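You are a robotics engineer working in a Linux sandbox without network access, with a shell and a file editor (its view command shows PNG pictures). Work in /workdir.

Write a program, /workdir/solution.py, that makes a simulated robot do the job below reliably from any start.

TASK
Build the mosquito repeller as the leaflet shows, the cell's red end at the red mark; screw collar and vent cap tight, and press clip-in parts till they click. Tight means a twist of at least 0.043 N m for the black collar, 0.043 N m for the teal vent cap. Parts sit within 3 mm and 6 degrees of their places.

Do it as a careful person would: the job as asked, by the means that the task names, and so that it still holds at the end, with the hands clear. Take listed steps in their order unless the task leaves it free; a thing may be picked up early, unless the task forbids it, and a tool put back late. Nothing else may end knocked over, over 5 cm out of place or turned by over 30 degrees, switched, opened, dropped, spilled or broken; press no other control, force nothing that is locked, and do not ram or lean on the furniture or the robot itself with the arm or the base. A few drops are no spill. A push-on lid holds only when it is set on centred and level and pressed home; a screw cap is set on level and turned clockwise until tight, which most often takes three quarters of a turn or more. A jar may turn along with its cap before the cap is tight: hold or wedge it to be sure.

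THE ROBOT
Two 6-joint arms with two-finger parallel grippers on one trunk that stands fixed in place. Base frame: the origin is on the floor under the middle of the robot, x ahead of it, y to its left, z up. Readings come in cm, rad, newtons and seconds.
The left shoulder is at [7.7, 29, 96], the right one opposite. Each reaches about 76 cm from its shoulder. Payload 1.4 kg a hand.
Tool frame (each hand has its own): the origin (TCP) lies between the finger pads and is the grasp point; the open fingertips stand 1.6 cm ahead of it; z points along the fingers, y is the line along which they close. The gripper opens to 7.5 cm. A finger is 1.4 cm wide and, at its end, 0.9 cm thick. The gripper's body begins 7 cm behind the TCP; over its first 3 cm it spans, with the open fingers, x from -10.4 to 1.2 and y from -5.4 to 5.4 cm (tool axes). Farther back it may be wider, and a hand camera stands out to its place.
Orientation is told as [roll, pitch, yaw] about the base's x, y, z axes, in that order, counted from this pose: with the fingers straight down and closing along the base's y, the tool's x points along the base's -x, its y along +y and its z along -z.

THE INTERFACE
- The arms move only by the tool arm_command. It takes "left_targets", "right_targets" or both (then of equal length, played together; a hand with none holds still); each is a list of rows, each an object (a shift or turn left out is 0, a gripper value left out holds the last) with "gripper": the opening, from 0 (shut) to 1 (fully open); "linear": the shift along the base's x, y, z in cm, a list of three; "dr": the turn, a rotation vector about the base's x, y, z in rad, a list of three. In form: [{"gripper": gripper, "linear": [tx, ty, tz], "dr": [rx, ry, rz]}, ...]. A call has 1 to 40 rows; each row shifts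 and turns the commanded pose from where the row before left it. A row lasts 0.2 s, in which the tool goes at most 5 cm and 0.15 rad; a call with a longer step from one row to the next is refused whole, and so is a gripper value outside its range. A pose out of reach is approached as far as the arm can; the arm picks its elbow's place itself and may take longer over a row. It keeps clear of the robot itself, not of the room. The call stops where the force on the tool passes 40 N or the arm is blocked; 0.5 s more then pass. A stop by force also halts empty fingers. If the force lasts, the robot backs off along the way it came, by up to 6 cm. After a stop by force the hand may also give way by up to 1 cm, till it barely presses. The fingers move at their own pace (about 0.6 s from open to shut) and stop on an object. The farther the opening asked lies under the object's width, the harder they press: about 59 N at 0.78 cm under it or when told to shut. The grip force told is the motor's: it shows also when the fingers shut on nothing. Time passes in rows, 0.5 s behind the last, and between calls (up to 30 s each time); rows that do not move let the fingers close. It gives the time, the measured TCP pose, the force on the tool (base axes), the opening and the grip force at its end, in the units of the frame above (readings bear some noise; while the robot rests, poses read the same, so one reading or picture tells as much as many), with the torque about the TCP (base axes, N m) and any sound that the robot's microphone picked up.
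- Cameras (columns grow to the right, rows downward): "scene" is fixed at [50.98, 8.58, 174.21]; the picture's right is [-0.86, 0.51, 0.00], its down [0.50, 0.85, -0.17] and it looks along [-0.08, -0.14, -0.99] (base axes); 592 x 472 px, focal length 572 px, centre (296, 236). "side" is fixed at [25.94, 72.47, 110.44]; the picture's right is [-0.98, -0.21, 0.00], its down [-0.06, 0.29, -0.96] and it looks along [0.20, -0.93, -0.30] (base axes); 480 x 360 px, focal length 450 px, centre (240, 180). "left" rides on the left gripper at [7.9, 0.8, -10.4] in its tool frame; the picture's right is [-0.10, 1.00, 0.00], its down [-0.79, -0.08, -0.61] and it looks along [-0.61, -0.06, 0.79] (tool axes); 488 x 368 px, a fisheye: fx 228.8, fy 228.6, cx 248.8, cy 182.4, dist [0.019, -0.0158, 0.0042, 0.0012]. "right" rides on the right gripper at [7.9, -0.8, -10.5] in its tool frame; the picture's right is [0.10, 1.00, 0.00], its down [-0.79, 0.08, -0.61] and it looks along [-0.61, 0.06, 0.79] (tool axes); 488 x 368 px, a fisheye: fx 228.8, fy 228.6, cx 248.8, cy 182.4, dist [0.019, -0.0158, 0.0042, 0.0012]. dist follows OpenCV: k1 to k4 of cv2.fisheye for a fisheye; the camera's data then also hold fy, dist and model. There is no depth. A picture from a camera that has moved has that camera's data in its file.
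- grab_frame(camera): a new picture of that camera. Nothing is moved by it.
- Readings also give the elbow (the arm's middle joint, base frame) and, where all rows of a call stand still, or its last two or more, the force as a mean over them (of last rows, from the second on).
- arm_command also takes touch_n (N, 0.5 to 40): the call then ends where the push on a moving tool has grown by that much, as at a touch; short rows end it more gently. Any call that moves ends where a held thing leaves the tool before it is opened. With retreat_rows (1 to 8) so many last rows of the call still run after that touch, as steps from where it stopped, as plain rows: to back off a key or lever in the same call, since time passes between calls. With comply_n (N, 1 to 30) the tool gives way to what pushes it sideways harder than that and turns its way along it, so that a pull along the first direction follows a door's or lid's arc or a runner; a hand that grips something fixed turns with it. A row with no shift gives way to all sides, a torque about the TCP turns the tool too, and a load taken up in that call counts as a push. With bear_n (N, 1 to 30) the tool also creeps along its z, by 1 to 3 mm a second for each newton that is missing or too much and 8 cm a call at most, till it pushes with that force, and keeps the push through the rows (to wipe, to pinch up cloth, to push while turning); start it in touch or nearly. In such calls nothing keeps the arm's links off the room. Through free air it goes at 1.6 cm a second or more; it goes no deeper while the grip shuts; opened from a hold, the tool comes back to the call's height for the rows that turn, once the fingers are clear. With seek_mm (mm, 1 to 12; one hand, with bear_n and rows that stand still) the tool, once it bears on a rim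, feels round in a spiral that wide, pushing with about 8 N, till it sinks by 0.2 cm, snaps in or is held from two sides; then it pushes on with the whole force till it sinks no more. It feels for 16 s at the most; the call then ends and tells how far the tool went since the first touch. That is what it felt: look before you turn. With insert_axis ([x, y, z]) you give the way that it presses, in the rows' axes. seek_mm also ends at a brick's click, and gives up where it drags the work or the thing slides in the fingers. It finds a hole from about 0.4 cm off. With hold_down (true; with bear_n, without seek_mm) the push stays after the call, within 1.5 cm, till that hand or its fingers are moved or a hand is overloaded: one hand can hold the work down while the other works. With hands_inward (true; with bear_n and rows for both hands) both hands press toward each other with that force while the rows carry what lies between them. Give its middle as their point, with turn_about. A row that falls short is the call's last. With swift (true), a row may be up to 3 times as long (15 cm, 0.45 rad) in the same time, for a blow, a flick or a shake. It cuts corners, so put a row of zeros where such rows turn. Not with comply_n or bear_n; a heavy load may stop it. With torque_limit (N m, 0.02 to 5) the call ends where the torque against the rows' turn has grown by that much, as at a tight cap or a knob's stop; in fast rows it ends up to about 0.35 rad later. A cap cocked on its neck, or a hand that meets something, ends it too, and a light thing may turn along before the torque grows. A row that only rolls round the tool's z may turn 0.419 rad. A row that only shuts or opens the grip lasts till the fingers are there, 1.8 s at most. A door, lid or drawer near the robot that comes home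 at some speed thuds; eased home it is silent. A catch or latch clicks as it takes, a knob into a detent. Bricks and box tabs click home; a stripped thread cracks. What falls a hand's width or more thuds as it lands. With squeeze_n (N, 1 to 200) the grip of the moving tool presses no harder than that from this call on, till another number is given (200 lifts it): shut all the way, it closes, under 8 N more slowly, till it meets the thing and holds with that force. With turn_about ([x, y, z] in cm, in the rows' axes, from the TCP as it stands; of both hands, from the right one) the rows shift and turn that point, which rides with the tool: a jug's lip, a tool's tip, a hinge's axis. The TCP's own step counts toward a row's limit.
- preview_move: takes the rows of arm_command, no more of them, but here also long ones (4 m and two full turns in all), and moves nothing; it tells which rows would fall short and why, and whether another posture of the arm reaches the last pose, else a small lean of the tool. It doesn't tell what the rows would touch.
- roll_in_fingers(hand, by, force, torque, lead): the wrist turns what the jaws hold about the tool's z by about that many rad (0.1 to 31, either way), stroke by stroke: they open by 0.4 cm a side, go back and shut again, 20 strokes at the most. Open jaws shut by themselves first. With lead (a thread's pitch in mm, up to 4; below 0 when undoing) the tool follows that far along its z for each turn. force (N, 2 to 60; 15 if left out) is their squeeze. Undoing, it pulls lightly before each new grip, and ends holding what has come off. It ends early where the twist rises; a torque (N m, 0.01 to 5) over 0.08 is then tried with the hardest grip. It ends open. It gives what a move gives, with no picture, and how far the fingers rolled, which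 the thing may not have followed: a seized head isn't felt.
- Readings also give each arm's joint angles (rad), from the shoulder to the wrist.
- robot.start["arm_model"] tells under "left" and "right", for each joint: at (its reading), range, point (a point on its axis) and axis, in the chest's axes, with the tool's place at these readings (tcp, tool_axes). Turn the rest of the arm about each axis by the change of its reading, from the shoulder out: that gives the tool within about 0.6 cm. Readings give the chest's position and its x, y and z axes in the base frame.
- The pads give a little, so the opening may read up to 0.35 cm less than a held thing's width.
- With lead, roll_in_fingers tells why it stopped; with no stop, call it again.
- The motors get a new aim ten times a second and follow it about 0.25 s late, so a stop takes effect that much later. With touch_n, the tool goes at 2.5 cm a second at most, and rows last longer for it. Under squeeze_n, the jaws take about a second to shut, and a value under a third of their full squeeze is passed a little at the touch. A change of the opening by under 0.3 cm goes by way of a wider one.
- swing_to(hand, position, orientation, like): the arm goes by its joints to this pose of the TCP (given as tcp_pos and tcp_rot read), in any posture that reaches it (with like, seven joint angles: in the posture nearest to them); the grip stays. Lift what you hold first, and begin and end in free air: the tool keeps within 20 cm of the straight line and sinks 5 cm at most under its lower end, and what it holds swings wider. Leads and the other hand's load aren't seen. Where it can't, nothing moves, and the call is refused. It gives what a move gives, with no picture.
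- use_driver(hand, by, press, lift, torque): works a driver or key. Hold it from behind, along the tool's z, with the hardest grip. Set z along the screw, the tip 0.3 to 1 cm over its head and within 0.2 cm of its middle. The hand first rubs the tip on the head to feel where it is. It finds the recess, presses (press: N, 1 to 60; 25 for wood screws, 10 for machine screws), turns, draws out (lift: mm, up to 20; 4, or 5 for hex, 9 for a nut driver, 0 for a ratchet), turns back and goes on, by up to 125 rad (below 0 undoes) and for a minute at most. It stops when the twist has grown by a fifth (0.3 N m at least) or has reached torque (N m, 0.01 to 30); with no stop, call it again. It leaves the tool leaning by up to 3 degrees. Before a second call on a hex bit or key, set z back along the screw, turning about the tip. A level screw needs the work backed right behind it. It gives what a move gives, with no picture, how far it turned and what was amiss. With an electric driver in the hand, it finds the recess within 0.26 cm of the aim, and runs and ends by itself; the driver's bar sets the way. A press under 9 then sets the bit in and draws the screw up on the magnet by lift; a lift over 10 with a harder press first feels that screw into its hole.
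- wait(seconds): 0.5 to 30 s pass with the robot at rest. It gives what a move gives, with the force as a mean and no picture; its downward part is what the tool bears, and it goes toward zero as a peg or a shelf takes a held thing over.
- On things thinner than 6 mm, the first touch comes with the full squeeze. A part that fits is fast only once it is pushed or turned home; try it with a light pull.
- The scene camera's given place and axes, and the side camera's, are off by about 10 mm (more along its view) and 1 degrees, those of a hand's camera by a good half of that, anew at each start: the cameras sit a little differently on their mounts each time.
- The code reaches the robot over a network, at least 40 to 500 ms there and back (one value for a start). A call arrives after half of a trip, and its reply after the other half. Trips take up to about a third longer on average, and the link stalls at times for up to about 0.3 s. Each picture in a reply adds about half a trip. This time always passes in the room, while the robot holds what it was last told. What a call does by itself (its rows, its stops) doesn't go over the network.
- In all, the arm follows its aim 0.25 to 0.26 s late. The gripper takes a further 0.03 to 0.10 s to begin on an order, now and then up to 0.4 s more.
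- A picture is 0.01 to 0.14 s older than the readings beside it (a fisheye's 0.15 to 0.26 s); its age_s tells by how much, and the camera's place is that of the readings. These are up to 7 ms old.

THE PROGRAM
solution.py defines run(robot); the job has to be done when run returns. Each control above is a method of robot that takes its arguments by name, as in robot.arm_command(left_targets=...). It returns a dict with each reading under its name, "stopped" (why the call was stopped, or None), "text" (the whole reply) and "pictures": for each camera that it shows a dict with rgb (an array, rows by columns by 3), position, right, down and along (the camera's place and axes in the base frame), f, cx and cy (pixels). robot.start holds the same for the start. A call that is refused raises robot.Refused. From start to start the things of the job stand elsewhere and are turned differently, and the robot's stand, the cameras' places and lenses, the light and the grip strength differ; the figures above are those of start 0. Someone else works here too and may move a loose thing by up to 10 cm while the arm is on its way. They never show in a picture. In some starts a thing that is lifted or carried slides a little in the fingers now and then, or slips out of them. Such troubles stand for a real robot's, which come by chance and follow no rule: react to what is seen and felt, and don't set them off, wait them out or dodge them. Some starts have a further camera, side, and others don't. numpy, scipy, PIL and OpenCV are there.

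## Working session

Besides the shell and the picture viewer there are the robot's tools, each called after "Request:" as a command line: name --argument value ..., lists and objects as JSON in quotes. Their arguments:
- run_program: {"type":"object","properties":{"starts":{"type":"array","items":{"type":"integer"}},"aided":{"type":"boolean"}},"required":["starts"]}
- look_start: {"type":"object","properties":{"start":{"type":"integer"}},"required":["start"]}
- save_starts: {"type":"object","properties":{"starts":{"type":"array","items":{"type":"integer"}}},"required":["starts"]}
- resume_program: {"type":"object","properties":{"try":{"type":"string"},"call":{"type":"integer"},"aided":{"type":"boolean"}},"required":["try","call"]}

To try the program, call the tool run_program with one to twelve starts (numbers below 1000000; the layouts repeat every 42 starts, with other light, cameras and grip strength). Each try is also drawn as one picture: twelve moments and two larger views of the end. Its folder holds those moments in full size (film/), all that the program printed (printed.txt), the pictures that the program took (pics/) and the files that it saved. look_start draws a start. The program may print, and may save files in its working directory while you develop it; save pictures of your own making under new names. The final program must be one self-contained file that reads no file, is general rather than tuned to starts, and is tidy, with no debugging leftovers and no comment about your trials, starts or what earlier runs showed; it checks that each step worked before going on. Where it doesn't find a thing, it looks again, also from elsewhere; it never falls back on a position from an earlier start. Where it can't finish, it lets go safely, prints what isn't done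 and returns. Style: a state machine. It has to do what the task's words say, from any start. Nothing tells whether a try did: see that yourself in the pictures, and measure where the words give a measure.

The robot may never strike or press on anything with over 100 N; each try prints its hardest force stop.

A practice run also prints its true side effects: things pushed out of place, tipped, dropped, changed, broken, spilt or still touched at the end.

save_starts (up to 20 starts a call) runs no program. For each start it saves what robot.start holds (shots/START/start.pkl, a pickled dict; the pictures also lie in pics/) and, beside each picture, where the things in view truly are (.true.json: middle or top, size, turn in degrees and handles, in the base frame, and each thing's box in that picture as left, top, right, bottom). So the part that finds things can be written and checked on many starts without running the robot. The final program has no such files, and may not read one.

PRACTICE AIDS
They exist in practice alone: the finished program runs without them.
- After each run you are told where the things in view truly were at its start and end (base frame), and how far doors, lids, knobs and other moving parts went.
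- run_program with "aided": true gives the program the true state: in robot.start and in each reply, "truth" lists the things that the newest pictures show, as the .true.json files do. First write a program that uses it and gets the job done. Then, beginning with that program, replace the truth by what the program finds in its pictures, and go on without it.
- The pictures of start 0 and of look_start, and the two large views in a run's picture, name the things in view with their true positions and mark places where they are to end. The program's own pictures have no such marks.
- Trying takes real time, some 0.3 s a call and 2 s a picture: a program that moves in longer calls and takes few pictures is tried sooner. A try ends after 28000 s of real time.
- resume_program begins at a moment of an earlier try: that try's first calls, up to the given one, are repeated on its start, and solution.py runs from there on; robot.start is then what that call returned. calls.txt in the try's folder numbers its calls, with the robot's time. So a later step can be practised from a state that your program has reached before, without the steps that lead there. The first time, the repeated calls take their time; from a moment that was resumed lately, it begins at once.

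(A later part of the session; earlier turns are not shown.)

```bash
cd /workdir; cat src/a_geometry.py src/b_arm.py
```

```text
"""Builds the mosquito repeller.

Lengths are in cm and angles in rad; a pose is a 4 x 4 matrix in the base frame.
The hand cameras locate themselves and the parts by fitting edge models, a planner picks
grips (standing parts up or passing them between the hands where needed), and a state
machine takes the parts through the leaflet's steps, checking each before the next.
"""
from copy import copy
from dataclasses import dataclass, field
from itertools import product

import cv2
import numpy as np
from scipy.spatial.transform import Rotation

cv2.setNumThreads(1)

# ---------------------------------------------------------------- geometry

EX, EY, EZ = np.eye(3)
DOWN = np.diag([-1.0, 1.0, -1.0])
TABLE = 75.0
QUARTER = np.pi / 2
norm = np.linalg.norm


def dot(a, b):
    return a[..., 0] * b[..., 0] + a[..., 1] * b[..., 1] + a[..., 2] * b[..., 2]


def unit(v):
    v = np.asarray(v, float)
    return v / (np.sqrt(np.einsum("...i,...i", v, v))[..., None] + 1e-12)


def cross(a, b):
    return np.stack([a[..., i] * b[..., j] - a[..., j] * b[..., i] for i, j in ((1, 2), (2, 0), (0, 1))], -1)


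def rotation(vector):
    return cv2.Rodrigues(np.asarray(vector, float))[0]


def rotation_vector(R):
    return Rotation.from_matrix(R).as_rotvec()


def about(axis, angle):
    """Rotation matrices about a coordinate axis (0, 1, 2), for any array of angles."""
    angle = np.asarray(angle, float)
    i, j = (axis + 1) % 3, (axis + 2) % 3
    R = np.zeros(angle.shape + (3, 3))
    R[..., axis, axis] = 1
    R[..., i, i] = R[..., j, j] = np.cos(angle)
    R[..., j, i] = np.sin(angle)
    R[..., i, j] = -np.sin(angle)
    return R


def pose(R=np.eye(3), t=(0, 0, 0)):
    R, t = np.asarray(R, float), np.asarray(t, float)
    T = np.zeros(np.broadcast_shapes(R.shape[:-2], t.shape[:-1]) + (4, 4))
    T[..., :3, :3], T[..., :3, 3], T[..., 3, 3] = R, t, 1
    return T


def inverse(T):
    R = np.swapaxes(T[..., :3, :3], -1, -2)
    return pose(R, -(R @ T[..., :3, 3:])[..., 0])


def apply(T, X):
    return np.asarray(X, float) @ T[:3, :3].T + T[:3, 3]


def shifted(T, d):
    T = T.copy()
    T[..., :3, 3] += d
    return T


def nudged(T, d):
    """T shifted by d[:3] and turned about its own origin by d[3:]."""
    return pose(rotation(d[3:]) @ T[:3, :3], T[:3, 3] + d[:3])


def gap(A, B):
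    """The nudge that takes B to A."""
    return np.r_[A[:3, 3] - B[:3, 3], rotation_vector(A[:3, :3] @ B[:3, :3].T)]


def turn_onto(a, b):
    """The shortest rotation that takes direction a to direction b."""
    axis = cross(a, b)
    if norm(axis) < 1e-6:
        axis = cross(a, EX if abs(a[0]) < 0.9 else EY) * 1e-6
    return rotation(unit(axis * 1e6) * np.arctan2(norm(cross(a, b)), a @ b))


def angle_between(a, b):
    return np.arccos(np.clip(dot(a, b), -1, 1))


def wrap(angle, period=2 * np.pi):
    return (angle + period / 2) % period - period / 2


def lever(offset):
    """Turns a nudge about one point into the same motion about a point offset from it."""
    L = np.eye(6)
    L[:3, 3:] = cross(np.eye(3), np.asarray(offset, float)).T
    return L


def spread(*sigmas):
    return np.diag(np.square(sigmas).astype(float))


class Trouble(Exception):
    """A step did not work out; the state machine decides what to try next."""


# ---------------------------------------------------------------- the arms

class Chain:
    """Closed-form kinematics. Joints: azimuth, shoulder, elbow, wrist pitch, wrist lean, roll."""

    REAL = [0, 1, 3, 4, 5, 6]
    ZERO = np.array([0, 0, 1, 1, 1, 0]) * np.pi / 2
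    LEAST_ELBOW = -1.05

    def __init__(self, model, chest):
        point = np.array(model["point"])[self.REAL] + chest
        axis = np.array(model["axis"])[self.REAL]
        mirror = np.sign(axis[0, 2])
        self.sign = np.array([mirror, 1, 1, 1, -mirror, -mirror])
        u = self.joints(model["at"])
        self.low, self.high = np.sort(self.joints(np.array(model["range"]).T), axis=0)
        self.low[2] = max(self.low[2], self.LEAST_ELBOW)
        self.base = point[0] * [1, 1, 0]
        wrist = point[5] + axis[5] * ((point[4] - point[5]) @ axis[5])
        links = np.diff([self.base, point[1], point[2], point[3], wrist], axis=0) @ about(2, u[0])
        pitches = np.r_[0, np.cumsum(u[1:4])]
        self.links = np.array([about(1, -a) @ v * [1, 0, 1] for a, v in zip(pitches, links)])
        self.hand = np.array(model["tool_axes"]) @ (model["tcp"] + chest - wrist) * [1, 0, 1]

    def joints(self, reading):
        return (np.asarray(reading)[..., self.REAL] - self.ZERO) * self.sign

    def frames(self, u):
        yaw = about(2, u[..., 0])
        pitches = np.cumsum(u[..., 1:4], -1)
        turns = [yaw] + [yaw @ about(1, pitches[..., k]) for k in range(3)]
        points = [self.base + 0 * yaw[..., 0]]
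        for R, link in zip(turns, self.links):
            points.append(points[-1] + R @ link)
        R = turns[3] @ about(0, u[..., 4]) @ about(2, u[..., 5]) @ DOWN
        axes = [yaw[..., 2]] + [yaw[..., 1]] * 3 + [turns[3][..., 0], -R[..., 2]]
        return pose(R, points[-1] + R @ self.hand), points + points[-1:], axes

    def forward(self, u):
        return self.frames(np.asarray(u))[0]

    def jacobian(self, u, at=None):
        T, points, axes = self.frames(u)
        axes = np.array(axes)
        at = T[:3, 3] if at is None else at
        return np.vstack([cross(axes, at - np.array(points)).T, axes.T])

    def solve(self, T):
        """Joints for tool poses, and how far they stay inside their limits (negative: no)."""
        R = T[..., :3, :3]
        wrist = T[..., :3, 3] - R @ self.hand - self.base
        yaw = np.arctan2(wrist[..., 1], wrist[..., 0])
        M = about(2, -yaw) @ R @ DOWN
        lean = -np.arcsin(np.clip(M[..., 1, 2], -1, 1))
        pitch = np.arctan2(M[..., 0, 2], M[..., 2, 2])
        roll = np.arctan2(M[..., 1, 0], M[..., 1, 1])
        last = about(1, pitch) @ self.links[3] + self.links[0]
        r = np.hypot(wrist[..., 0], wrist[..., 1]) - last[..., 0]
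        z = wrist[..., 2] - last[..., 2]
        d, (a, b) = np.hypot(r, z), norm(self.links[1:3], axis=1)
        bends = np.arctan2(self.links[1:3, 0], self.links[1:3, 2])
        inner = lambda a, b: np.arccos(np.clip((a * a + d * d - b * b) / (2 * a * d), -1, 1))
        upper = np.arctan2(r, z) - inner(a, b) - bends[0]
        fore = np.arctan2(r, z) + inner(b, a) - bends[1]
        u = np.stack([yaw, upper, fore - upper, pitch - fore, lean, roll], -1)
        return u, np.minimum(u - self.low, self.high - u).min(-1)


class Calibration:
    """Kalman filter on how the true arm differs from its readings.

    State: joint offsets, play, sag under weight, a shift of the base, and a local
    remainder that is forgotten as the arm moves on.
    """

    PLAY = np.array([0.003, 0.001, 0.001, 0.002, 0.003, 0.0045])
    LOCAL = np.array([0.003, 0.003, 0.004, 0.005, 0.004, 0.005])

    def __init__(self, chain):
        self.chain = chain
        self.x = np.r_[np.zeros(6), self.PLAY, np.zeros(12)]
        self.P = spread(*[0.03] * 6, *[0.0012] * 6, *[0.015] * 3, 2.5, 2.5, 0.5, *self.LOCAL)
        self.side = np.zeros(6)

    def follow(self, step):
        self.side = np.clip(self.side + step / (self.PLAY + 0.001), -1, 1)
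        keep = np.exp(-np.abs(step[:5]).sum() / 0.8 - abs(step[5]) / 2)
        scale = np.r_[np.ones(18), [keep] * 6]
        self.x *= scale
        self.P *= np.outer(scale, scale)
        self.P[18:, 18:] += spread(*self.LOCAL) * (1 - keep ** 2) + 0.0002 ** 2 * np.eye(6)

    def terms(self, u, side=None):
        """The matrix that takes the state to joint errors."""
        T, points, axes = self.chain.frames(u)
        sag = np.zeros((6, 3))
        weight = 0.7 * points[4] + 0.3 * T[:3, 3]
        for k in range(3):
            sag[k + 1, k] = cross(weight - points[k + 1], -EZ) @ axes[k + 1] / 30
        side = self.side if side is None else side
        return np.hstack([np.eye(6), -np.diag(side), sag, np.zeros((6, 3)), np.eye(6)])

    def true_pose(self, u, side=None):
        return shifted(self.chain.forward(u + self.terms(u, side) @ self.x), self.x[15:18])

    def sensitivity(self, u, at):
        F = self.chain.jacobian(u, at) @ self.terms(u)
        F[:3, 15:18] = np.eye(3)
        return F

    def joints_for(self, T, side=None):
        """The readings at which the tool truly has pose T."""
        u, _ = self.chain.solve(shifted(T, -self.x[15:18]))
        return u - self.terms(u - self.terms(u, side) @ self.x, side) @ self.x

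    def solve(self, T):
        """Approximate readings and margins to the limits for many true poses."""
        u, _ = self.chain.solve(shifted(T, -self.x[15:18]))
        u = u - self.x[:6]
        return u, np.minimum(u - self.chain.low, self.chain.high - u).min(-1)

    def learn(self, F, prior, change, posterior):
        gain = self.P @ F.T @ np.linalg.inv(prior)
        self.x += gain @ change
        self.P -= gain @ (prior - posterior) @ gain.T


class Arm:
    """Moves one arm in joint space, leading each joint by its friction."""

    OPEN = 7.5
    LEVER = np.array([40, 35, 35, 24, 17, 6.0])
    STIFFNESS = np.array([80, 80, 80, 10, 10, 10.0])

    def __init__(self, robot, name):
        self.robot, self.name = robot, name
        self.chain = Chain(robot.start["arm_model"][name], np.array(robot.start["chest position"]))
        self.cal = Calibration(self.chain)
        self.friction = np.array([[-7, -24, -14, -14, -11, -10], [7, 19, 13, 12, 11, 10]]) / 1000
        self.u, self.sounds = None, []
        self.read(robot.start)
        self.aim = self.u.copy()
        self.commanded = self.chain.forward(self.aim)
        self.heading = np.zeros(6)

    def read(self, reply):
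        u = self.chain.joints(reply[self.name + "_joint angles"])
        J = self.chain.jacobian(u)[:3]
        miss = reply[self.name + "_tcp_pos"] - self.chain.forward(u)[:3, 3]
        self.observe(u + J.T @ np.linalg.solve(J @ J.T + 200 * np.eye(3), miss))
        self.width = reply[self.name + "_gripper_width"]
        self.force = np.array(reply[self.name + "_ft_force"])
        self.sounds += [line for line in reply["text"].lower().splitlines()
                        if any(word in line for word in ("click", "thud", "crack"))]

    def observe(self, u):
        if self.u is not None:
            self.cal.follow(u - self.u)
        self.u = u

    @property
    def tool(self):
        return self.cal.true_pose(self.u)

    def send(self, aims, opening=None, **options):
        """Runs one row for each joint aim, adding rows wherever a step would be too long."""
        rows, last = [], self.commanded
        for aim in aims:
            aim = np.clip(aim, self.chain.low - [0, 0, 0.2, 0, 0, 0] + 0.005, self.chain.high - 0.005)
            d = gap(self.chain.forward(aim), last)
            n = int(max(norm(d[:3]) / 4.9, norm(d[3:]) / 0.147)) + 1
            rows += [d / n] * n
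            last, self.aim = nudged(last, d), aim
        while rows:
            batch, rows = rows[:40], rows[40:]
            targets = [{"linear": d[:3].tolist(), "dr": d[3:].tolist()} for d in batch]
            if opening is not None:
                targets[0]["gripper"] = float(np.clip(opening / self.OPEN, 0, 1))
            reply = self.robot.arm_command(**{self.name + "_targets": targets}, **options)
            self.read(reply)
            if reply["stopped"]:
                self.resync()
                raise Trouble(f"the {self.name} arm was stopped: {reply['stopped']}")
        self.commanded = last

    def resync(self):
        """After a stop the commanded pose is unknown; it is about where the arm stands."""
        self.aim, self.heading = self.u.copy(), np.zeros(6)
        self.commanded = self.chain.forward(self.aim)

    def lead(self, heading):
        return np.where(heading > 0, self.friction[1], -self.friction[0]) * heading

    def follow(self, path, opening=None, rest=1, **options):
        """Passes through the joint waypoints; rows are spaced as given."""
        aims, last = [], self.u
        for u in path:
            step = u - last
            self.heading = np.where(np.abs(step) * self.LEVER > 0.01, np.sign(step), self.heading)
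            aims.append(u + self.lead(self.heading))
            last = u
        self.send(aims + aims[-1:] * rest, opening, **options)

    def note_friction(self, before):
        """Joints that have just slid show how far the aim must lead them."""
        lag = self.aim - self.u
        for k in np.flatnonzero(((self.u - before) * self.heading > 0.002) & (lag * self.heading > 0)):
            row = int(self.heading[k] > 0)
            self.friction[row, k] += 0.35 * np.clip(lag[k] - self.friction[row, k], -0.008, 0.008)

    def step_to(self, u, rows=1):
        """One small correction; joints that are close enough keep their aim."""
        miss, before = u - self.u, self.u
        move = np.abs(miss) * self.LEVER > 0.015
        heading = np.where(move, np.sign(miss), self.heading)
        onward = self.aim + miss
        fresh = u + 0.85 * self.lead(heading)
        goal = np.where(heading != self.heading, fresh,
                        heading * np.maximum(heading * onward, heading * fresh))
        self.heading = heading
        self.send(np.linspace(self.aim, np.where(move, goal, self.aim), rows + 1)[1:])
        self.note_friction(before)

    def settle(self, T, point=(0, 0, 0), within=0.05, height=0.1, tilt=0.012, tries=5):
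        """Servoes the tool to pose T, judged at a point of the tool. The wrist does the last bit."""
        target = apply(T, point)
        for _ in range(tries):
            at = apply(self.tool, point)
            miss, turn = target - at, gap(T, self.tool)[3:]
            if norm(miss[:2]) < within and abs(miss[2]) < height and norm(turn) < tilt:
                return True
            J = self.chain.jacobian(self.u, at - self.cal.x[15:18])
            step = np.zeros(6)
            step[3:5] = np.linalg.solve(J[:2, 3:5], miss[:2])
            left = np.r_[miss, turn] - J @ step
            if abs(left[2]) > height or norm(left[3:]) > tilt:
                step = np.linalg.solve(J, np.r_[miss, turn])
            side = np.clip(self.cal.side + step / (self.cal.PLAY + 0.001), -1, 1)
            self.step_to(self.u + step + 0.7 * (side - self.cal.side) * self.cal.x[6:12])
        return norm((target - apply(self.tool, point))[:2]) < 2 * within

    def load(self, force, point=(0, 0, 0)):
        """The lead of the aim at which a point of the tool pushes with this force (N)."""
        J = self.chain.jacobian(self.u, apply(self.chain.forward(self.u), point))
        return J[:3].T @ force / 100 / self.STIFFNESS

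    def grip(self, opening, **options):
        self.send([self.aim], opening, **options)
```

```bash
cd /workdir; cat src/c_shapes.py src/d_vision.py
```

```text
# ---------------------------------------------------------------- shapes

CREASE, ROUNDED, SIDE, MARK, DARK, LIGHT, COLD = range(7)
WOOD, SLATE, WHITE, BLACK, TEAL, GREEN, LIME, RED, AMBER, BROWN, BEIGE = range(11)
UNKNOWN = -1


class Shape:
    """A model made of boxes and drums: edges to fit, solids that hide, and coloured skin."""

    def __init__(self, colour, step):
        self.colour, self.step = colour, step
        self.edges, self.skin = np.zeros((0, 17)), np.zeros((0, 8))
        self.solids, self.hulls = [], []

    def spaced(self, length, step):
        n = max(2, round(length / step))
        return (np.arange(n) + 0.5) / n

    def circle(self, radius, step):
        n = max(12, 4 * round(1.57 * radius / step))
        return about(2, (np.arange(n) + 0.5) * 2 * np.pi / n)[..., 0]

    def edge(self, points, along, face_a, face_b, outward, kind, bulge=0.0):
        columns = [np.broadcast_to(v, points.shape) for v in (points, along, face_a, face_b, outward)]
        self.edges = np.vstack([self.edges, np.hstack(columns + [[[kind, bulge]] * len(points)])])

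    def line(self, a, b, *rest):
        self.edge(a + np.outer(self.spaced(norm(b - a), self.step), b - a), unit(b - a), *rest)

    def cover(self, points, normals, area, colour):
        colour = self.colour if colour is None else colour
        rest = [[area / len(points), colour]] * len(points)
        self.skin = np.vstack([self.skin, np.hstack([points, np.broadcast_to(normals, points.shape), rest])])

    def solid(self, normals, offsets, hull):
        self.solids.append((normals, offsets))
        self.hulls.append(hull)
        self.corners = np.vstack(self.hulls)
        self.middle = (self.corners.min(0) + self.corners.max(0)) / 2
        self.radius = norm(self.corners - self.middle, axis=1).max()
        outside = self.skin[:, :3] + 0.02 * self.skin[:, 3:6]
        self.skin = self.skin[~np.any([(outside @ N.T < b).all(1) for N, b in self.solids], 0)]
        return self

    def box(self, low, high, rounding=0.0, colour=None):
        low, high, axes = np.array(low, float), np.array(high, float), np.eye(3)
        centre, half = (low + high) / 2, (high - low) / 2
        inner = axes * (half - rounding)
        for k in range(3):
            i, j = (k + 1) % 3, (k + 2) % 3
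            for a in (-1, 1):
                for b in (-1, 1):
                    middle = centre + a * inner[i] + b * inner[j]
                    self.line(middle - inner[k], middle + inner[k], a * axes[i], b * axes[j],
                              unit(a * axes[i] + b * axes[j]), ROUNDED if rounding else CREASE, rounding)
                s, t = np.meshgrid(*(2 * self.spaced(half[m], self.step) - 1 for m in (i, j)))
                points = centre + a * half[k] * axes[k] + np.outer(s, inner[i]) + np.outer(t, inner[j])
                self.cover(points, a * axes[k], 4 * half[i] * half[j], colour)
        signs = np.array(np.meshgrid(*[(-1, 1)] * 3)).reshape(3, -1).T
        return self.solid(np.vstack([axes, -axes]), np.r_[high, -low] - 0.35 * rounding, centre + signs * half)

    def drum(self, radius, bottom, top, x=0.0, y=0.0, ends=(True, True), colour=None):
        centre, rim = np.array([x, y, 0.0]), self.circle(radius, self.step)
        for z, up, shown in zip((bottom, top), (-1, 1), ends):
            self.line(centre + bottom * EZ, centre + top * EZ, EZ, EZ, up * EZ, SIDE, radius)
            if shown:
                self.edge(centre + z * EZ + radius * rim, cross(EZ, rim), rim, up * EZ, unit(rim + up * EZ), CREASE)
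                rings = radius * self.spaced(radius, 2 * self.step)
                disc = np.vstack([r * self.circle(r, 2 * self.step) for r in rings])
                self.cover(centre + z * EZ + disc, up * EZ, np.pi * radius ** 2, colour)
        rim, levels = self.circle(radius, 2 * self.step), self.spaced(top - bottom, 2 * self.step)
        for level in levels:
            self.cover(centre + radius * rim + (bottom + level * (top - bottom)) * EZ, rim,
                       2 * np.pi * radius * (top - bottom) / len(levels), colour)
        rim = self.circle(1, 0.4)
        return self.solid(np.vstack([rim, EZ, -EZ]), np.r_[rim @ centre + 0.98 * radius, top, -bottom],
                          np.vstack([centre + radius * rim + z * EZ for z in (bottom, top)]))

    def hole(self, radius, z, x=0.0, y=0.0, up=1, kind=DARK):
        centre, rim = np.array([x, y, z]), self.circle(radius, min(self.step, 0.2))
        if kind is not None:
            self.edge(centre + radius * rim, cross(EZ, rim), up * EZ, up * EZ, rim, kind)
        self.skin[norm(self.skin[:, :3] - centre, axis=1) < radius + 0.05, 7] = UNKNOWN
        return self

    def patch(self, centre, u, v, kind=None, colour=UNKNOWN):
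        """A rectangle with half sides u and v on the face whose normal is u x v."""
        centre, u, v = (np.array(a, float) for a in (centre, u, v))
        normal, offset = unit(cross(u, v)), self.skin[:, :3] - centre
        self.skin = self.skin[(np.abs(offset @ normal) > 0.02) | (np.abs(offset @ u) > u @ u + 0.05)
                              | (np.abs(offset @ v) > v @ v + 0.05)]
        s, t = np.meshgrid(*(1.5 * self.spaced(norm(a), self.step) - 0.75 for a in (u, v)))
        self.cover(centre + np.outer(s, u) + np.outer(t, v), normal, 4 * norm(u) * norm(v), colour)
        for a, b in ((u, v), (v, u), (-u, v), (-v, u)) if kind is not None else ():
            self.line(centre + a - b, centre + a + b, normal, normal, unit(a), kind)
        return self

    def outline(self, eye, stride=1):
        """Edge points as seen from one or many eyes: place, direction, outward side, kind, rim, shown."""
        edges, eye = self.edges[::stride], eye[..., None, :]
        points, along, face_a, face_b, outward = (edges[:, k:k + 3] for k in range(0, 15, 3))
        kind, bulge = edges[:, 15].astype(int), edges[:, 16:]
        distance = np.sqrt(dot(eye - points, eye - points))[..., None]
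        ray = (eye - points) / distance
        a, b = dot(face_a, ray), dot(face_b, ray)
        side = unit(cross(along, ray))
        side *= np.where(kind == SIDE, outward[:, 2], np.sign(dot(side, outward)))[..., None]
        sine = np.minimum(bulge / distance, 0.9)
        rim = (a * b < 0) | (kind == SIDE)
        shown = np.choose(kind, [np.maximum(a, b) > 0.04, rim, rim, a > 0.2, a > 0.2, np.minimum(a, b) > 0.2,
                                 rim | (a == b) & (a > 0.2)])
        points = points + bulge * (side * np.sqrt(1 - sine ** 2) + ray * sine)
        return points, along, side, kind, rim, shown & (np.abs(dot(along, ray)) < 0.97)

    def hides(self, points, eye):
        hidden = np.zeros(len(points), bool)
        for normals, offsets in self.solids:
            rate = (eye - points) @ normals.T + 1e-9
            t = (offsets - 0.03 - points @ normals.T) / rate
            hidden |= np.where(rate < 0, t, 0).max(1) < np.where(rate > 0, t, 1).min(1)
        return hidden


FOOT_TOP, SOCKET_X, BAY_X, LAMP_X = 2.42, -3.56, 2.25, 5.855
PAD_HALF, PAD_TOP = np.array([11.2, 14.5]), 1.4


def pad_shape():
    """The pad is colder in colour than the wood around it, and lighter on top than at its sides."""
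    shape = Shape(SLATE, 0.6).box((*-PAD_HALF, 0), (*PAD_HALF, PAD_TOP))
    rim = shape.edges[shape.edges[:, 5] == 0]
    rim[:, 14], rim[:, 15] = 0, COLD
    top = rim[rim[:, 2] > 1]
    top[:, 15] = LIGHT
    shape.edges = np.vstack([rim, top])
    return shape


def plug_shape(colour, head, stem, neck, top):
    return Shape(colour, 0.15).drum(head, neck, top).drum(stem, 0, neck, ends=(True, False))


def with_pins(shape, length, places):
    for x, y in places:
        shape.box((x - 0.14, y - 0.14, 0), (x + 0.14, y + 0.14, length), 0.1)
    return shape


SHAPES = {
    "trunk": Shape(BLACK, 20).box((-12, -44, 81), (17, 44, 86.5)),
    "leaflet": Shape(WHITE, 1.5).box((0, -21.5, -0.1), (33, 21.5, 0)),
    "pad": pad_shape(),
    "foot": Shape(WHITE, 0.4).box((-7.6, -5, 0), (7.6, 5, FOOT_TOP), 0.4)
    .box((SOCKET_X - 2.44, -2.13, FOOT_TOP - 0.2), (SOCKET_X + 2.44, 2.13, 3.2), colour=UNKNOWN)
    .patch((SOCKET_X, 0, 3.2), (1.86, 0, 0), (0, 1.57, 0), MARK)
    .patch((BAY_X, 0, FOOT_TOP), (0.96, 0, 0), (0, 3.31, 0), DARK)
    .hole(0.19, FOOT_TOP, BAY_X, 3.91).hole(0.19, FOOT_TOP, BAY_X, -3.91)
    .hole(0.385, FOOT_TOP, LAMP_X, 2).hole(0.59, FOOT_TOP, LAMP_X, -2),
    "cell": Shape(GREEN, 0.25).drum(0.9, 0, 5.2, ends=(True, False))
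    .drum(0.9, 5.2, 6.4, ends=(False, True), colour=RED).hole(0.8, 0, up=-1, kind=None),
    "cover": with_pins(Shape(TEAL, 0.3).box((-1.35, -4.4, 0.55), (1.35, 4.4, 1.9))
                       .patch((0, 0, 0.55), (0, 4.15, 0), (1.08, 0, 0), DARK, TEAL), 0.55, [(0, -3.91), (0, 3.91)]),
    "lens": plug_shape(LIME, 0.61, 0.35, 0.62, 1.6),
    "button": plug_shape(AMBER, 0.86, 0.56, 0.62, 1.6),
    "refill": Shape(AMBER, 0.25).box((-1.8, -1.5, 0), (1.8, 1.5, 4.26), 0.46).drum(0.9, 4.2, 5.4).hole(0.567, 5.4)
    .patch((0, -1.5, 2.75), (1.2, 0, 0), (0, 0, 0.95), colour=WHITE),
    "holder": plug_shape(WHITE, 0.83, 0.54, 0.6, 1.4).hole(0.335, 1.4).hole(0.335, 0, up=-1),
    "collar": Shape(BLACK, 0.2).drum(1.29, 0, 2.2).hole(0.48, 2.2, kind=MARK).hole(1.0, 0, up=-1, kind=MARK),
    "wick": Shape(BEIGE, 0.3).drum(0.35, 0, 8.5),
    "shell": Shape(WHITE, 0.3).box((-2.8, -2.5, 0), (2.8, 2.5, 6.83), 0.12).drum(1.98, 6.8, 7.4)
    .hole(1.69, 7.4, kind=MARK).patch((0, -2.5, 2.7), (0.45, 0, 0), (0, 0, 1.2), colour=AMBER)
    .patch((0, 0, 0), (0, 2.2, 0), (2.5, 0, 0), DARK),
    "ring": with_pins(Shape(BROWN, 0.2).drum(1.42, 0.42, 2.2).hole(0.53, 2.2).hole(0.53, 0.42, up=-1)
                      .patch((1.05, 0, 2.2), (0.3, 0, 0), (0, 0.2, 0), COLD)
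                      .patch((-1.05, 0, 2.2), (0.3, 0, 0), (0, 0.2, 0), COLD), 0.42, [(-1, 0), (1, 0)]),
    "cap": Shape(TEAL, 0.25).drum(2.44, 0, 2.4).hole(0.64, 2.4, kind=MARK).hole(2.05, 0, up=-1),
}


# ---------------------------------------------------------------- fitting shapes to pictures

# For each colour: the mean of (log red/green, log blue/green, log brightness), taken relative
# to the pad, and the lower triangle of the root of its covariance.
COLOURS = np.array([
    (0.245, -0.582, 0.018, 0.030, -0.073, 0.062, -0.001, 0.020, 0.266),
    (-0.003, 0.003, -0.036, 0.016, -0.001, 0.015, 0.017, 0.035, 0.181),
    (0.078, -0.112, 0.295, 0.024, -0.023, 0.029, -0.040, 0.166, 0.288),
    (0.071, -0.110, -0.850, 0.059, -0.106, 0.063, 0.004, 0.130, 0.280),
    (-0.612, -0.092, -0.045, 0.130, -0.007, 0.027, 0.061, -0.013, 0.319),
    (-0.445, -0.407, -0.071, 0.070, 0.034, 0.029, -0.014, -0.029, 0.241),
    (-0.589, -0.744, -0.109, 0.138, 0.019, 0.077, -0.065, 0.119, 0.292),
    (0.879, -0.182, -0.171, 0.144, -0.031, 0.041, -0.020, 0.006, 0.244),
    (0.460, -0.720, -0.250, 0.070, -0.170, 0.117, 0.066, 0.010, 0.361),
    (0.522, -0.227, -0.188, 0.079, -0.054, 0.044, 0.135, -0.024, 0.353),
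    (0.133, -0.218, -0.064, 0.028, -0.032, 0.031, 0.116, 0.007, 0.284)], np.float32)


class Thing:
    """A shape with a pose and its covariance; a fitted part rides on its base."""

    def __init__(self, name, T, cov=None, base=None, shape=None):
        self.name, self.local, self.cov, self.base = name, T, cov, base
        self.shape = shape or SHAPES[name]

    @property
    def T(self):
        return self.local if self.base is None else self.base.T @ self.local

    @T.setter
    def T(self, T):
        self.local, self.base = T, None

    @property
    def middle(self):
        return apply(self.T, self.shape.middle)


class View:
    """A picture, with the camera's pose and the pixels that the hand itself covers."""

    def __init__(self, picture, T=None, cov=None):
        self.image = cv2.GaussianBlur(picture["rgb"].astype(np.float32), (0, 0), 0.6)
        self.focal = np.array([picture["f"], picture.get("fy", picture["f"])])
        self.centre = np.array([picture["cx"], picture["cy"]]) - 0.5
        self.dist = picture["dist"] if picture.get("model") == "fisheye" else None
        u, _, v = np.linalg.svd(np.array([picture["right"], picture["down"], picture["along"]]).T)
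        self.T, self.cov = pose(u @ v, picture["position"]) if T is None else T, cov
        self.free = np.pad(np.ones(np.array(self.image.shape[:2]) - 8, np.uint8), 4)
        if self.dist is not None:
            self.free *= cv2.circle(np.zeros_like(self.free), self.centre.astype(int), 238, 1, -1)
        self.white, self.sensitivity, self.maps = np.ones(3), None, {}

    @property
    def eye(self):
        return self.T[:3, 3]

    def moved(self, T):
        view = copy(self)
        view.T = T
        return view

    def project(self, X):
        return self.pixels((np.asarray(X, float) - self.eye) @ self.T[:3, :3])

    def pixels(self, X):
        if self.dist is None:
            return self.centre + self.focal * X[..., :2] / np.maximum(X[..., 2:], 1e-3)
        r = np.hypot(X[..., 0], X[..., 1]) + 1e-9
        angle = np.arctan2(r, X[..., 2])
        s, k = np.minimum(angle * angle, 2.5), self.dist
        angle *= 1 + s * (k[0] + s * (k[1] + s * (k[2] + s * k[3])))
        return self.centre + self.focal * X[..., :2] * (angle / r)[..., None]

    def sample(self, uv, image=None):
        image = self.image if image is None else image
        flat = np.zeros((-(-uv.size // 1024) * 512 + 512, 2), np.float32)
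        flat[:uv.size // 2] = uv.reshape(-1, 2)
        values = cv2.remap(image, flat.reshape(-1, 512, 2), None, cv2.INTER_LINEAR)
        return values.reshape(len(flat), -1)[:uv.size // 2].reshape(uv.shape[:-1] + image.shape[2:])

    def shows(self, uv):
        return self.free[self.cells(uv)] > 0

    def cells(self, uv):
        return tuple(np.clip(uv[..., k] + 0.5, 0, self.free.shape[1 - k] - 1).astype(np.intp) for k in (1, 0))

    def edginess(self, uv, tangent):
        """From -0.3 to 0.7: how clearly an edge runs through these pixels in these directions."""
        if "edges" not in self.maps:
            dx, dy = (cv2.Sobel(self.image, -1, k, 1 - k) / 8 for k in (1, 0))
            channels = []
            for angle in np.arange(6) * np.pi / 6:
                across, along = (((dy * np.cos(a) - dx * np.sin(a)) ** 2).mean(2) for a in np.float32([angle, angle + QUARTER]))
                strength = cv2.dilate(across / (across + 3 * along + 9), np.ones((2, 2)), anchor=(0, 0))
                channels.append((255 * cv2.GaussianBlur(strength, (0, 0), 1.0)).astype(np.uint8))
            self.maps["edges"] = np.array(channels)
        channel = np.rint(np.arctan2(tangent[..., 1], tangent[..., 0]) * 6 / np.pi).astype(int) % 6
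        at = self.cells(uv - 0.5)
        return (self.maps["edges"][(channel, *at)] / 255 - 0.3) * self.free[at]

    def likeness(self, uv, colours):
        """From -0.4 to 0.6: how much more these pixels look like their colours than like any other."""
        if "colours" not in self.maps:
            r, g, b = np.log(self.image * np.float32(75 / self.white) + 12).transpose(2, 0, 1) - np.float32(np.log(87))
            odds = []
            for m0, m1, m2, l00, l10, l11, l20, l21, l22 in COLOURS:
                u = (r - g - m0) / l00
                v = (b - g - m1 - l10 * u) / l11
                w = ((r + g + b) / 3 - m2 - l20 * u - l21 * v) / l22
                odds.append((1 + (u * u + v * v + w * w) / 4) ** -3.5 / (l00 * l11 * l22))
            rest = odds[WOOD] + odds[SLATE] + 0.05 * sum(odds[TEAL:BEIGE]) + 0.01 * odds[WHITE] + 0.03
            self.maps["colours"] = np.array([(255 * p / (p + rest)).astype(np.uint8) for p in odds])
        at = self.cells(uv)
        return (self.maps["colours"][(colours, *at)] / 255 - 0.4) * self.free[at]

    def without(self, things):
        """The same view with these things blanked out."""
        view = copy(self)
        view.free = self.free.copy()
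        for thing in things:
            X = apply(thing.T, np.vstack([thing.shape.edges[:, :3], thing.shape.corners]))
            X = X[unit(X - self.eye) @ self.T[:3, 2] > 0.2]
            if len(X) > 2:
                cv2.fillConvexPoly(view.free, cv2.convexHull(np.rint(self.project(X)).astype(np.int32)), 0)
        return view

    def unhidden(self, X, others):
        clear, rays = np.ones(len(X), bool), unit(X - self.eye)
        for other in others:
            to = other.middle - self.eye
            near = np.flatnonzero(clear & ((rays @ to) ** 2 > to @ to - other.shape.radius ** 2))
            if len(near):
                back = inverse(other.T)
                clear[near] = ~other.shape.hides(apply(back, X[near]), apply(back, self.eye))
        return clear

    def contour(self, thing, scene):
        """Visible edge points of a thing: in space, in the picture, their normals and kinds."""
        T = thing.T
        eye = apply(inverse(T), self.eye)
        points, along, side, kind, rim, keep = thing.shape.outline(eye)
        X = apply(T, points)
        uv = self.project(X + 0.01 * np.stack([0 * X, along @ T[:3, :3].T, side @ T[:3, :3].T]))
        keep &= self.shows(uv[0])
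        keep[keep] = ~thing.shape.hides((points + 0.04 * side * rim[:, None])[keep], eye)
        keep[keep] = self.unhidden(X[keep], [o for o in scene if o.name != thing.name])
        normal = unit(uv[1] - uv[0])[:, ::-1] * [1, -1]
        normal *= np.sign((normal * (uv[2] - uv[0])).sum(1))[:, None]
        return X[keep], uv[0, keep], normal[keep], kind[keep]

    def find_edges(self, uv, normal, kind, reach):
        """How far along each normal the picture's edge lies (px), and how distinct it is."""
        s = np.arange(-reach - 0.5, reach + 0.6, 0.5)
        line = uv[:, None] + s[:, None] * normal[:, None]
        tangent = normal[:, None, ::-1] * [1, -1]
        colours = self.sample(np.stack([line - tangent, line, line + tangent])).mean(0)
        change = colours[:, 2:] - colours[:, :-2]
        light = change.mean(2)
        g = np.sqrt(light ** 2 + 1.5 * ((change - light[..., None]) ** 2).sum(2))
        signed = np.maximum([light, -light, 0.7 * (change[..., 0] - change[..., 2])], 0)
        g, s = np.choose(kind[:, None], [g, g, g, g, *signed]), s[1:-1]
        peak = (g[:, 1:-1] >= g[:, :-2]) & (g[:, 1:-1] > g[:, 2:])
        j = (peak * np.sqrt(g[:, 1:-1]) * np.exp(-0.5 * (s[1:-1] / (0.6 * reach)) ** 2)).argmax(1)
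        i = np.arange(len(g))
        a, b, c = g[i, j], g[i, j + 1], g[i, j + 2]
        offset = s[j + 1] + 0.5 * np.clip(0.5 * (a - c) / np.minimum(a - 2 * b + c, -1e-6), -1, 1)
        return offset, peak[i, j] * b * b / (b * b + 16)

    def slope(self, X, normal):
        """Pixels along each normal for each cm that X moves."""
        uv = self.project(X + 0.01 * np.vstack([np.zeros(3), np.eye(3)])[:, None])
        return ((uv[1:] - uv[0]) * normal).sum(2).T / 0.01

    def skin(self, thing, scene):
        """Visible skin points of a thing: pixels, colours and the area of each (px)."""
        skin, eye = thing.shape.skin, apply(inverse(thing.T), self.eye)
        to = eye - skin[:, :3]
        facing = (skin[:, 3:6] * unit(to)).sum(1)
        X = apply(thing.T, skin[:, :3])
        uv = self.project(X)
        keep = (facing > 0.15) & (skin[:, 7] != UNKNOWN) & self.shows(uv)
        keep[keep] = ~thing.shape.hides(skin[keep, :3] + 0.04 * skin[keep, 3:6], eye)
        keep[keep] = self.unhidden(X[keep], [o for o in scene if o.name != thing.name])
        area = skin[:, 6] * facing * self.focal.prod() / (to * to).sum(1)
        return uv[keep], skin[keep, 7].astype(int), area[keep]


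def adjust(views, things, free, scene, reaches, starts=()):
    """Moves the free views and things until the things' edges lie on those in the pictures.

    Their covariances serve as priors and are updated. Returns, for each thing, how many
    of its edge points were matched and how many were in view.
    """
    slots = {id(m): np.arange(6) + 6 * k for k, m in enumerate(free)}
    priors = [(m.T, np.linalg.inv(m.cov)) for m in free]
    for m, T in zip(free, starts):
        m.T = T
    for reach in reaches:
        H, b = np.zeros((6 * len(free),) * 2), np.zeros(6 * len(free))
        for m, (T, information) in zip(free, priors):
            H[np.ix_(*[slots[id(m)]] * 2)], b[slots[id(m)]] = information, information @ gap(T, m.T)
        matches = {thing.name: np.zeros(2) for thing in things}
        for view, thing in product(views, things):
            X, uv, normal, kind = view.contour(thing, scene)
            if len(X) < 3:
                continue
            offset, weight = view.find_edges(uv, normal, kind, reach)
            matches[thing.name] += (weight * np.exp(-offset ** 2)).sum(), len(X)
            movers = [(m, sign) for m, sign in ((thing.base or thing, 1), (view, -1)) if id(m) in slots]
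            if movers:
                slope = view.slope(X, normal)
                J = np.hstack([sign * np.c_[slope, cross(X - m.T[:3, 3], slope)] for m, sign in movers])
                weight /= (1 + (offset / (0.25 * reach)) ** 2) * (0.25 * reach) ** 2
                at = np.concatenate([slots[id(m)] for m, _ in movers])
                H[np.ix_(at, at)] += J.T @ (J * weight[:, None])
                b[at] += J.T @ (weight * offset)
        cov = np.linalg.inv(H)
        for m in free:
            m.T, m.cov = nudged(m.T, cov[slots[id(m)]] @ b), cov[np.ix_(*[slots[id(m)]] * 2)]
    return matches
```

```bash
cd /workdir; cat src/e_room.py src/f_hand.py src/g_parts.py
```

```text
# ---------------------------------------------------------------- room for the hands

def finger_side(z):
    """A finger's least x and its thickness, at z in the tool frame."""
    return (np.interp(z, [-7, -4.4, 0.1, 1.6], [-7.5, -5.7, -1.8, -0.7]),
            np.interp(z, [-7, -4.9, -1.2, 1.6], [2.6, 2.2, 0.9, 0.9]))


def hand_points(opening):
    """Points on the fingers, and on the rest of the hand, in the tool frame."""
    fingers = []
    for z in (1.6, 1.0, 0.2, -0.8, -2, -3.3, -4.6, -6):
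        back, thick = finger_side(z)
        fingers += product(np.linspace(back, 0.7, 4), np.outer([-1, 1], opening / 2 + np.array([0, thick])).flat, [z])
    body = [*product(np.linspace(-10.4, 1.2, 7), np.linspace(-5.4, 5.4, 7), [-7]),
            *product([-10.4, 1.2], np.linspace(-5.4, 5.4, 7), [-10]),
            *product([3, 5, 7, 9, 10.4], [-3, -1, 1, 3], [-9]),
            *product([-9, 0], [-4, 0, 4], [-13, -16, -19, -22, -25])]
    return np.array(fingers), np.array(body)


class Relief:
    """Height maps of the table and what stands on it, grown by a fine and a coarse margin."""

    CELL, ORIGIN, SIZE = 0.2, np.array([0.0, -80.0]), (500, 800)

    def __init__(self, things, blanket=0.0):
        top = np.full(self.SIZE, TABLE + blanket, np.float32)
        x, y = (self.ORIGIN[k] + self.CELL * np.arange(self.SIZE[k]) for k in range(2))
        for thing in things:
            if thing.name == "pad":
                ahead, aside = x - thing.middle[0], y - thing.middle[1]
                leaflet = np.outer(np.clip((ahead - 12) * 1.45, 0, 28), np.abs(aside - 9.5) < 22.5)
                top = np.maximum(top, (TABLE + leaflet).astype(np.float32))
            for hull in thing.shape.hulls:
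                X = apply(thing.T, hull)
                outline = cv2.convexHull(((X[:, :2] - self.ORIGIN) / self.CELL * 16).astype(np.int32)[:, ::-1])
                inside = cv2.fillConvexPoly(np.zeros(self.SIZE, np.uint8), outline, 1, shift=4) > 0
                top[inside] = np.maximum(top[inside], X[:, 2].max())
        self.fine, self.coarse = (cv2.dilate(top, cv2.getStructuringElement(cv2.MORPH_ELLIPSE, (n, n))) for n in (3, 13))

    def height(self, X, top):
        i = np.clip(np.rint((X[..., :2] - self.ORIGIN) / self.CELL).astype(int), 0, np.array(self.SIZE) - 1)
        return top[i[..., 0], i[..., 1]]

    def above(self, T, points, top):
        X = points @ np.swapaxes(T[..., :3, :3], -1, -2) + T[..., None, :3, 3]
        return (X[..., 2] - self.height(X, top)).min(-1)

    def close_room(self, T, opening):
        """Room under the fingers at work; the hand's body must keep a wider berth."""
        fingers, body = hand_points(opening)
        return np.minimum(self.above(T, fingers, self.fine), self.above(T, body, self.coarse) - 0.4)

    def wide_room(self, T, opening, load=()):
        """Room under the hand and its load when under way."""
        return self.above(T, np.vstack([*hand_points(opening), np.reshape(load, (-1, 3))]), self.coarse)


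# ---------------------------------------------------------------- a hand with its camera

FINGER_OUTLINE = np.array([(-5.638, 0.261, -4.361), (-1.791, 0.013, 0.064), (-0.542, 0.036, 1.6), (0.547, 0.036, 1.6),
                           (0.547, 0.312, 1.6), (0.634, 0.744, -1.195), (0.749, 2.163, -4.886), (0.769, 2.31, -5.54)])
FINGER_OUTWARD = [-EY, -EY, EZ - EY, EZ, EY, EY, EY]
BODY_ROW = 262
ROUGH, FINE = (12, 9, 7, 5, 4, 3, 2, 2), (6, 4, 3, 2, 2)


def finger_outlines(opening):
    return [((FINGER_OUTLINE + [0, opening / 2, 0]) * [1, side, 1], np.array([1, side, 1])) for side in (-1, 1)]


def pad_evidence(view, cameras, margin):
    """How well the pad's rim, bluer inside than out, fits these camera poses (in the pad's frame)."""
    blue = np.log((view.image[..., 2] + 5) / (view.image[..., 0] + 5))
    rim = np.array([(s, t)[::k] for s in (-1, 1) for t in np.linspace(-0.92, 0.92, 12) for k in (-1, 1)])
    outward = np.trunc(rim)
    facing = ((cameras[:, None, :2, 3] - rim * PAD_HALF) * outward).sum(2) > 0
    uv = []
    for d, z in ((-margin, PAD_TOP), (margin, np.where(facing, 0, PAD_TOP)[..., None])):
        X = np.c_[rim * PAD_HALF + d * outward, [0] * len(rim)] + z * EZ
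        uv.append(view.pixels((X - cameras[:, None, :3, 3]) @ cameras[:, :3, :3]))
    contrast = np.clip(view.sample(uv[0], blue) - view.sample(uv[1], blue) - 0.3, -0.3, 0.6)
    return (contrast * view.shows(uv[0]) * view.shows(uv[1])).sum(1)


def likely_cameras(view, pad):
    """Camera poses from which the pad looks as it does, by a search that narrows step by step."""
    rng, root = np.random.default_rng(0), np.linalg.cholesky(view.cov)
    best = np.zeros((1, 6))
    for scale, margin in ((1.3, 1.6), (0.6, 1.1), (0.35, 0.7), (0.2, 0.45), (0.1, 0.3), (0.05, 0.25)):
        tries = np.vstack([best, best[rng.integers(len(best), size=2000)] + scale * rng.normal(size=(2000, 6))])
        d = tries @ root.T
        cameras = pose(Rotation.from_rotvec(d[:, 3:]).as_matrix() @ view.T[:3, :3], view.eye + d[:, :3])
        order = np.argsort(0.05 * (tries ** 2).sum(1) - pad_evidence(view, inverse(pad.T) @ cameras, margin))
        best = tries[order[:30]]
    return cameras[order[:30:6]]


def table_grid(low, high, step):
    x, y = np.meshgrid(*(np.arange(a, b + 1e-6, step) for a, b in zip(low, high)), indexing="ij")
    return np.stack([x, y, TABLE + 0 * x], -1)


class Hand(Arm):
    """An arm that knows where its camera is and finds its way over the table."""

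    def __init__(self, robot, name):
        super().__init__(robot, name)
        self.held, self.opening, self.white = None, self.OPEN, np.ones(3)
        picture = robot.start["pictures"][name]
        self.mount = inverse(self.chain.forward(self.u)) @ View(picture).T
        self.fit_mount(picture)

    def fit_mount(self, picture):
        """Finds the camera's true place on the hand from the outline of the fingers."""
        shape = Shape(BLACK, 0.25)
        for outline, mirror in finger_outlines(self.width):
            for a, b, outward in zip(outline, outline[1:], FINGER_OUTWARD):
                facing = unit(self.mount[:3, 3] - a)
                shape.line(a, b, facing, facing, outward * mirror, DARK)
        fingers, told, best = Thing("fingers", np.eye(4), shape=shape), View(picture, self.mount), 0
        told.free[BODY_ROW:] = 0
        for shift in product((-0.7, 0, 0.7), repeat=3):
            view = told.moved(shifted(told.T, shift))
            view.cov = spread(*[0.6] * 3, *[0.005] * 3)
            matched = adjust([view], [fingers], [view], [], ROUGH)["fingers"][0]
            if matched > best:
                best, self.mount = matched, view.T

    def view_of(self, picture):
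        view = View(picture, self.mount)
        for outline, _ in finger_outlines(self.width):
            polygon = np.rint(view.project(outline)).astype(np.int32)
            polygon = np.vstack([polygon, [(polygon[-1, 0], 368), (polygon[0, 0], 368)]])
            cv2.polylines(cv2.fillPoly(view.free, [polygon], 0), [polygon], True, 0, 5)
        view.free[BODY_ROW:, 60:-60] = 0
        view.T, view.white = self.tool @ self.mount, self.white
        view.sensitivity = self.cal.sensitivity(self.u, view.eye - self.cal.x[15:18])
        view.cov = view.sensitivity @ self.cal.P @ view.sensitivity.T + spread(*[0.01] * 3, *[0.0005] * 3)
        return view

    def snap(self):
        return self.view_of(self.robot.grab_frame(camera=self.name)["pictures"][self.name])

    def locate(self, view, landmarks, scene):
        """Fits the view to fixed landmarks and learns the arm's errors from that."""
        expected, prior = view.T, view.cov

        def fit(start):
            trial = view.moved(expected)
            return *sum(adjust([trial], landmarks, [trial], scene, FINE, [start]).values()), trial

        matched, seen, best = fit(expected)
        if matched < 0.55 * seen or np.trace(prior[3:, 3:]) > 0.02 ** 2:
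            pad = next(thing for thing in landmarks if thing.name == "pad")
            fits = [(matched, seen, best), *map(fit, likely_cameras(view, pad))]
            matched, seen, best = max(fits, key=lambda f: f[0] - 0.3 * f[1])
        view.T, view.cov, view.matched = best.T, best.cov, (matched, seen)
        change = gap(view.T, expected)
        if matched < max(12, 0.4 * seen) or change @ np.linalg.solve(prior, change) > 60:
            view.T, view.cov = expected, prior
            return False
        self.cal.learn(view.sensitivity, prior, change, view.cov)
        return True

    @property
    def load_points(self):
        return apply(self.held.T, self.held.shape.corners) if self.held else ()

    def line_to(self, T, start=None, step=1.5):
        """Joint waypoints along a straight line."""
        start = self.tool if start is None else start
        d = gap(T, start)
        n = int(max(norm(d[:3]) / step, norm(d[3:]) / 0.08)) + 1
        return [self.cal.joints_for(nudged(start, d * k / n)) for k in range(1, n + 1)]

    def clear_above(self, T, relief, opening):
        """The lowest pose straight above T from which the hand can travel."""
        poses = shifted(np.tile(T, (29, 1, 1)), np.outer(np.arange(29) / 2, EZ))
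        poses = poses[:max(1, np.argmin(np.r_[self.cal.solve(poses)[1] > 0.01, False]))]
        return poses[np.argmax(np.r_[relief.wide_room(poses[:-1], opening, self.load_points) > 1.2, True])]

    def travel(self, T, relief, opening=None):
        """Goes up, over everything on the way, and straight down to T."""
        opening = self.opening if opening is None else opening
        widest = max(opening, self.width)
        leave, arrive = self.clear_above(self.tool, relief, self.width), self.clear_above(T, relief, widest)
        a, b = self.cal.joints_for(leave), self.cal.joints_for(arrive)
        least = min(1.0, *relief.wide_room(np.array([leave, arrive]), widest, self.load_points)) - 0.3
        for lift in np.arange(0, 0.7, 0.08):
            s = np.linspace(0, 1, 61)[:, None]
            path = a + (b - a) * np.clip(s * 1.4 - 0.2, 0, 1) + np.minimum(1, 4 * np.minimum(s, 1 - s)) * lift * np.array([0, -1, 0, 0.5, 0, 0])
            path = np.clip(path, self.chain.low, self.chain.high)
            tools = shifted(self.chain.forward(path + self.cal.x[:6]), self.cal.x[15:18])
            if relief.wide_room(tools, widest, self.load_points).min() > least:
                break
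        else:
            raise Trouble(f"no way for the {self.name} hand")
        length = np.r_[0, np.cumsum(np.abs(np.diff(path, axis=0) / [0.08, 0.08, 0.1, 0.1, 0.1, 0.13]).max(1) + 1e-6)]
        marks = length[-1] * (1 - (1 - np.linspace(0, 1, int(1.3 * length[-1]) + 2)[1:]) ** 1.3)
        path = np.array([np.interp(marks, length, column) for column in path.T]).T
        if norm(gap(leave, self.tool)) > 0.1:
            self.follow(self.line_to(leave), rest=0)
        before, self.opening = self.u, opening
        descent = self.line_to(T, arrive, 1.0) if norm(gap(T, arrive)) > 0.1 else []
        self.follow([*path, *[b] * bool(descent), *descent], None if self.held else opening, rest=2)
        self.note_friction(before)

    def vantage(self, point, distance, relief, bearing=0.0, slant=0.45):
        """A tool pose from which the camera sees the point well, from about this side."""
        away = point - self.chain.base
        bearings, slants, distances = (g.ravel() for g in np.meshgrid(
            np.arange(-1.6, 1.61, 0.2), np.arange(0.15, 1.2, 0.1), distance * np.array([1, 1.15, 1.35, 1.6, 2])))
        turn = about(2, np.arctan2(away[1], away[0]) + bearings)
        ahead = np.arctan2(-self.mount[0, 2], self.mount[2, 2])
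        R = turn @ about(1, ahead - slants - 0.3) @ DOWN
        eye = point - distances[:, None] * (turn @ about(1, -slants) @ -EZ)
        T = pose(R, eye - R @ self.mount[:3, 3])
        cost = np.abs(bearings - bearing) + 2 * np.abs(slants - slant) + 3 * (distances / distance - 1)
        cost += 100 * ((self.cal.solve(T)[1] < 0.06) | (relief.wide_room(T, self.OPEN, self.load_points) < 1.3))
        return T[cost.argmin()], cost.min()

    def park(self, relief):
        u = np.array([0.55 * np.sign(self.chain.base[1]), 0.15, 0.15, -0.3, 0, 0])
        if np.abs(u - self.u).max() > 0.1:
            self.travel(self.cal.true_pose(u), relief)


# ---------------------------------------------------------------- the parts

UPRIGHT, LYING, INVERTED = about(1, [0, QUARTER, np.pi])
ROUND_RESTS = (UPRIGHT, LYING, INVERTED)
BOX_RESTS = (UPRIGHT, about(0, QUARTER), about(0, -QUARTER), LYING, about(1, -QUARTER), INVERTED)


@dataclass
class Part:
    title: str
    rests: tuple                # the attitudes in which it can lie on a flat surface, the usual one first
    turns: int = 0              # in how many turns about its z it fits; 0 for any
    hollow: tuple = None        # the middle of its hollow in the pad, and how deep it sits there


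PARTS = {
    "foot": Part("heater foot", (UPRIGHT,), turns=1),
    "shell": Part("heater shell", BOX_RESTS, turns=1),
    "cap": Part("vent cap", ROUND_RESTS),
    "cover": Part("cell cover", (UPRIGHT, *about(1, [0.4, -0.4]), *BOX_RESTS[1:]), 2, (-5.5, -11, 0.55)),
    "refill": Part("refill", BOX_RESTS, turns=1),
    "cell": Part("heater cell", (LYING, UPRIGHT, INVERTED), 0, (6, -11, 0.2)),
    "ring": Part("heating ring", (UPRIGHT, about(0, 0.3), LYING, INVERTED), 2, (0, 1.8, 0.42)),
    "collar": Part("collar", ROUND_RESTS),
    "button": Part("button cap", ROUND_RESTS, 0, (-7.5, 1.8, 0.6)),
    "lens": Part("lamp lens", ROUND_RESTS, 0, (-7.5, -4.5, 0.6)),
    "holder": Part("wick holder", (*ROUND_RESTS, about(1, 1.19)), 0, (-7.5, 9.8, 0.6)),
    "wick": Part("wick", (UPRIGHT, LYING), 0, (7.2, -4.5, 1.2)),
}
```

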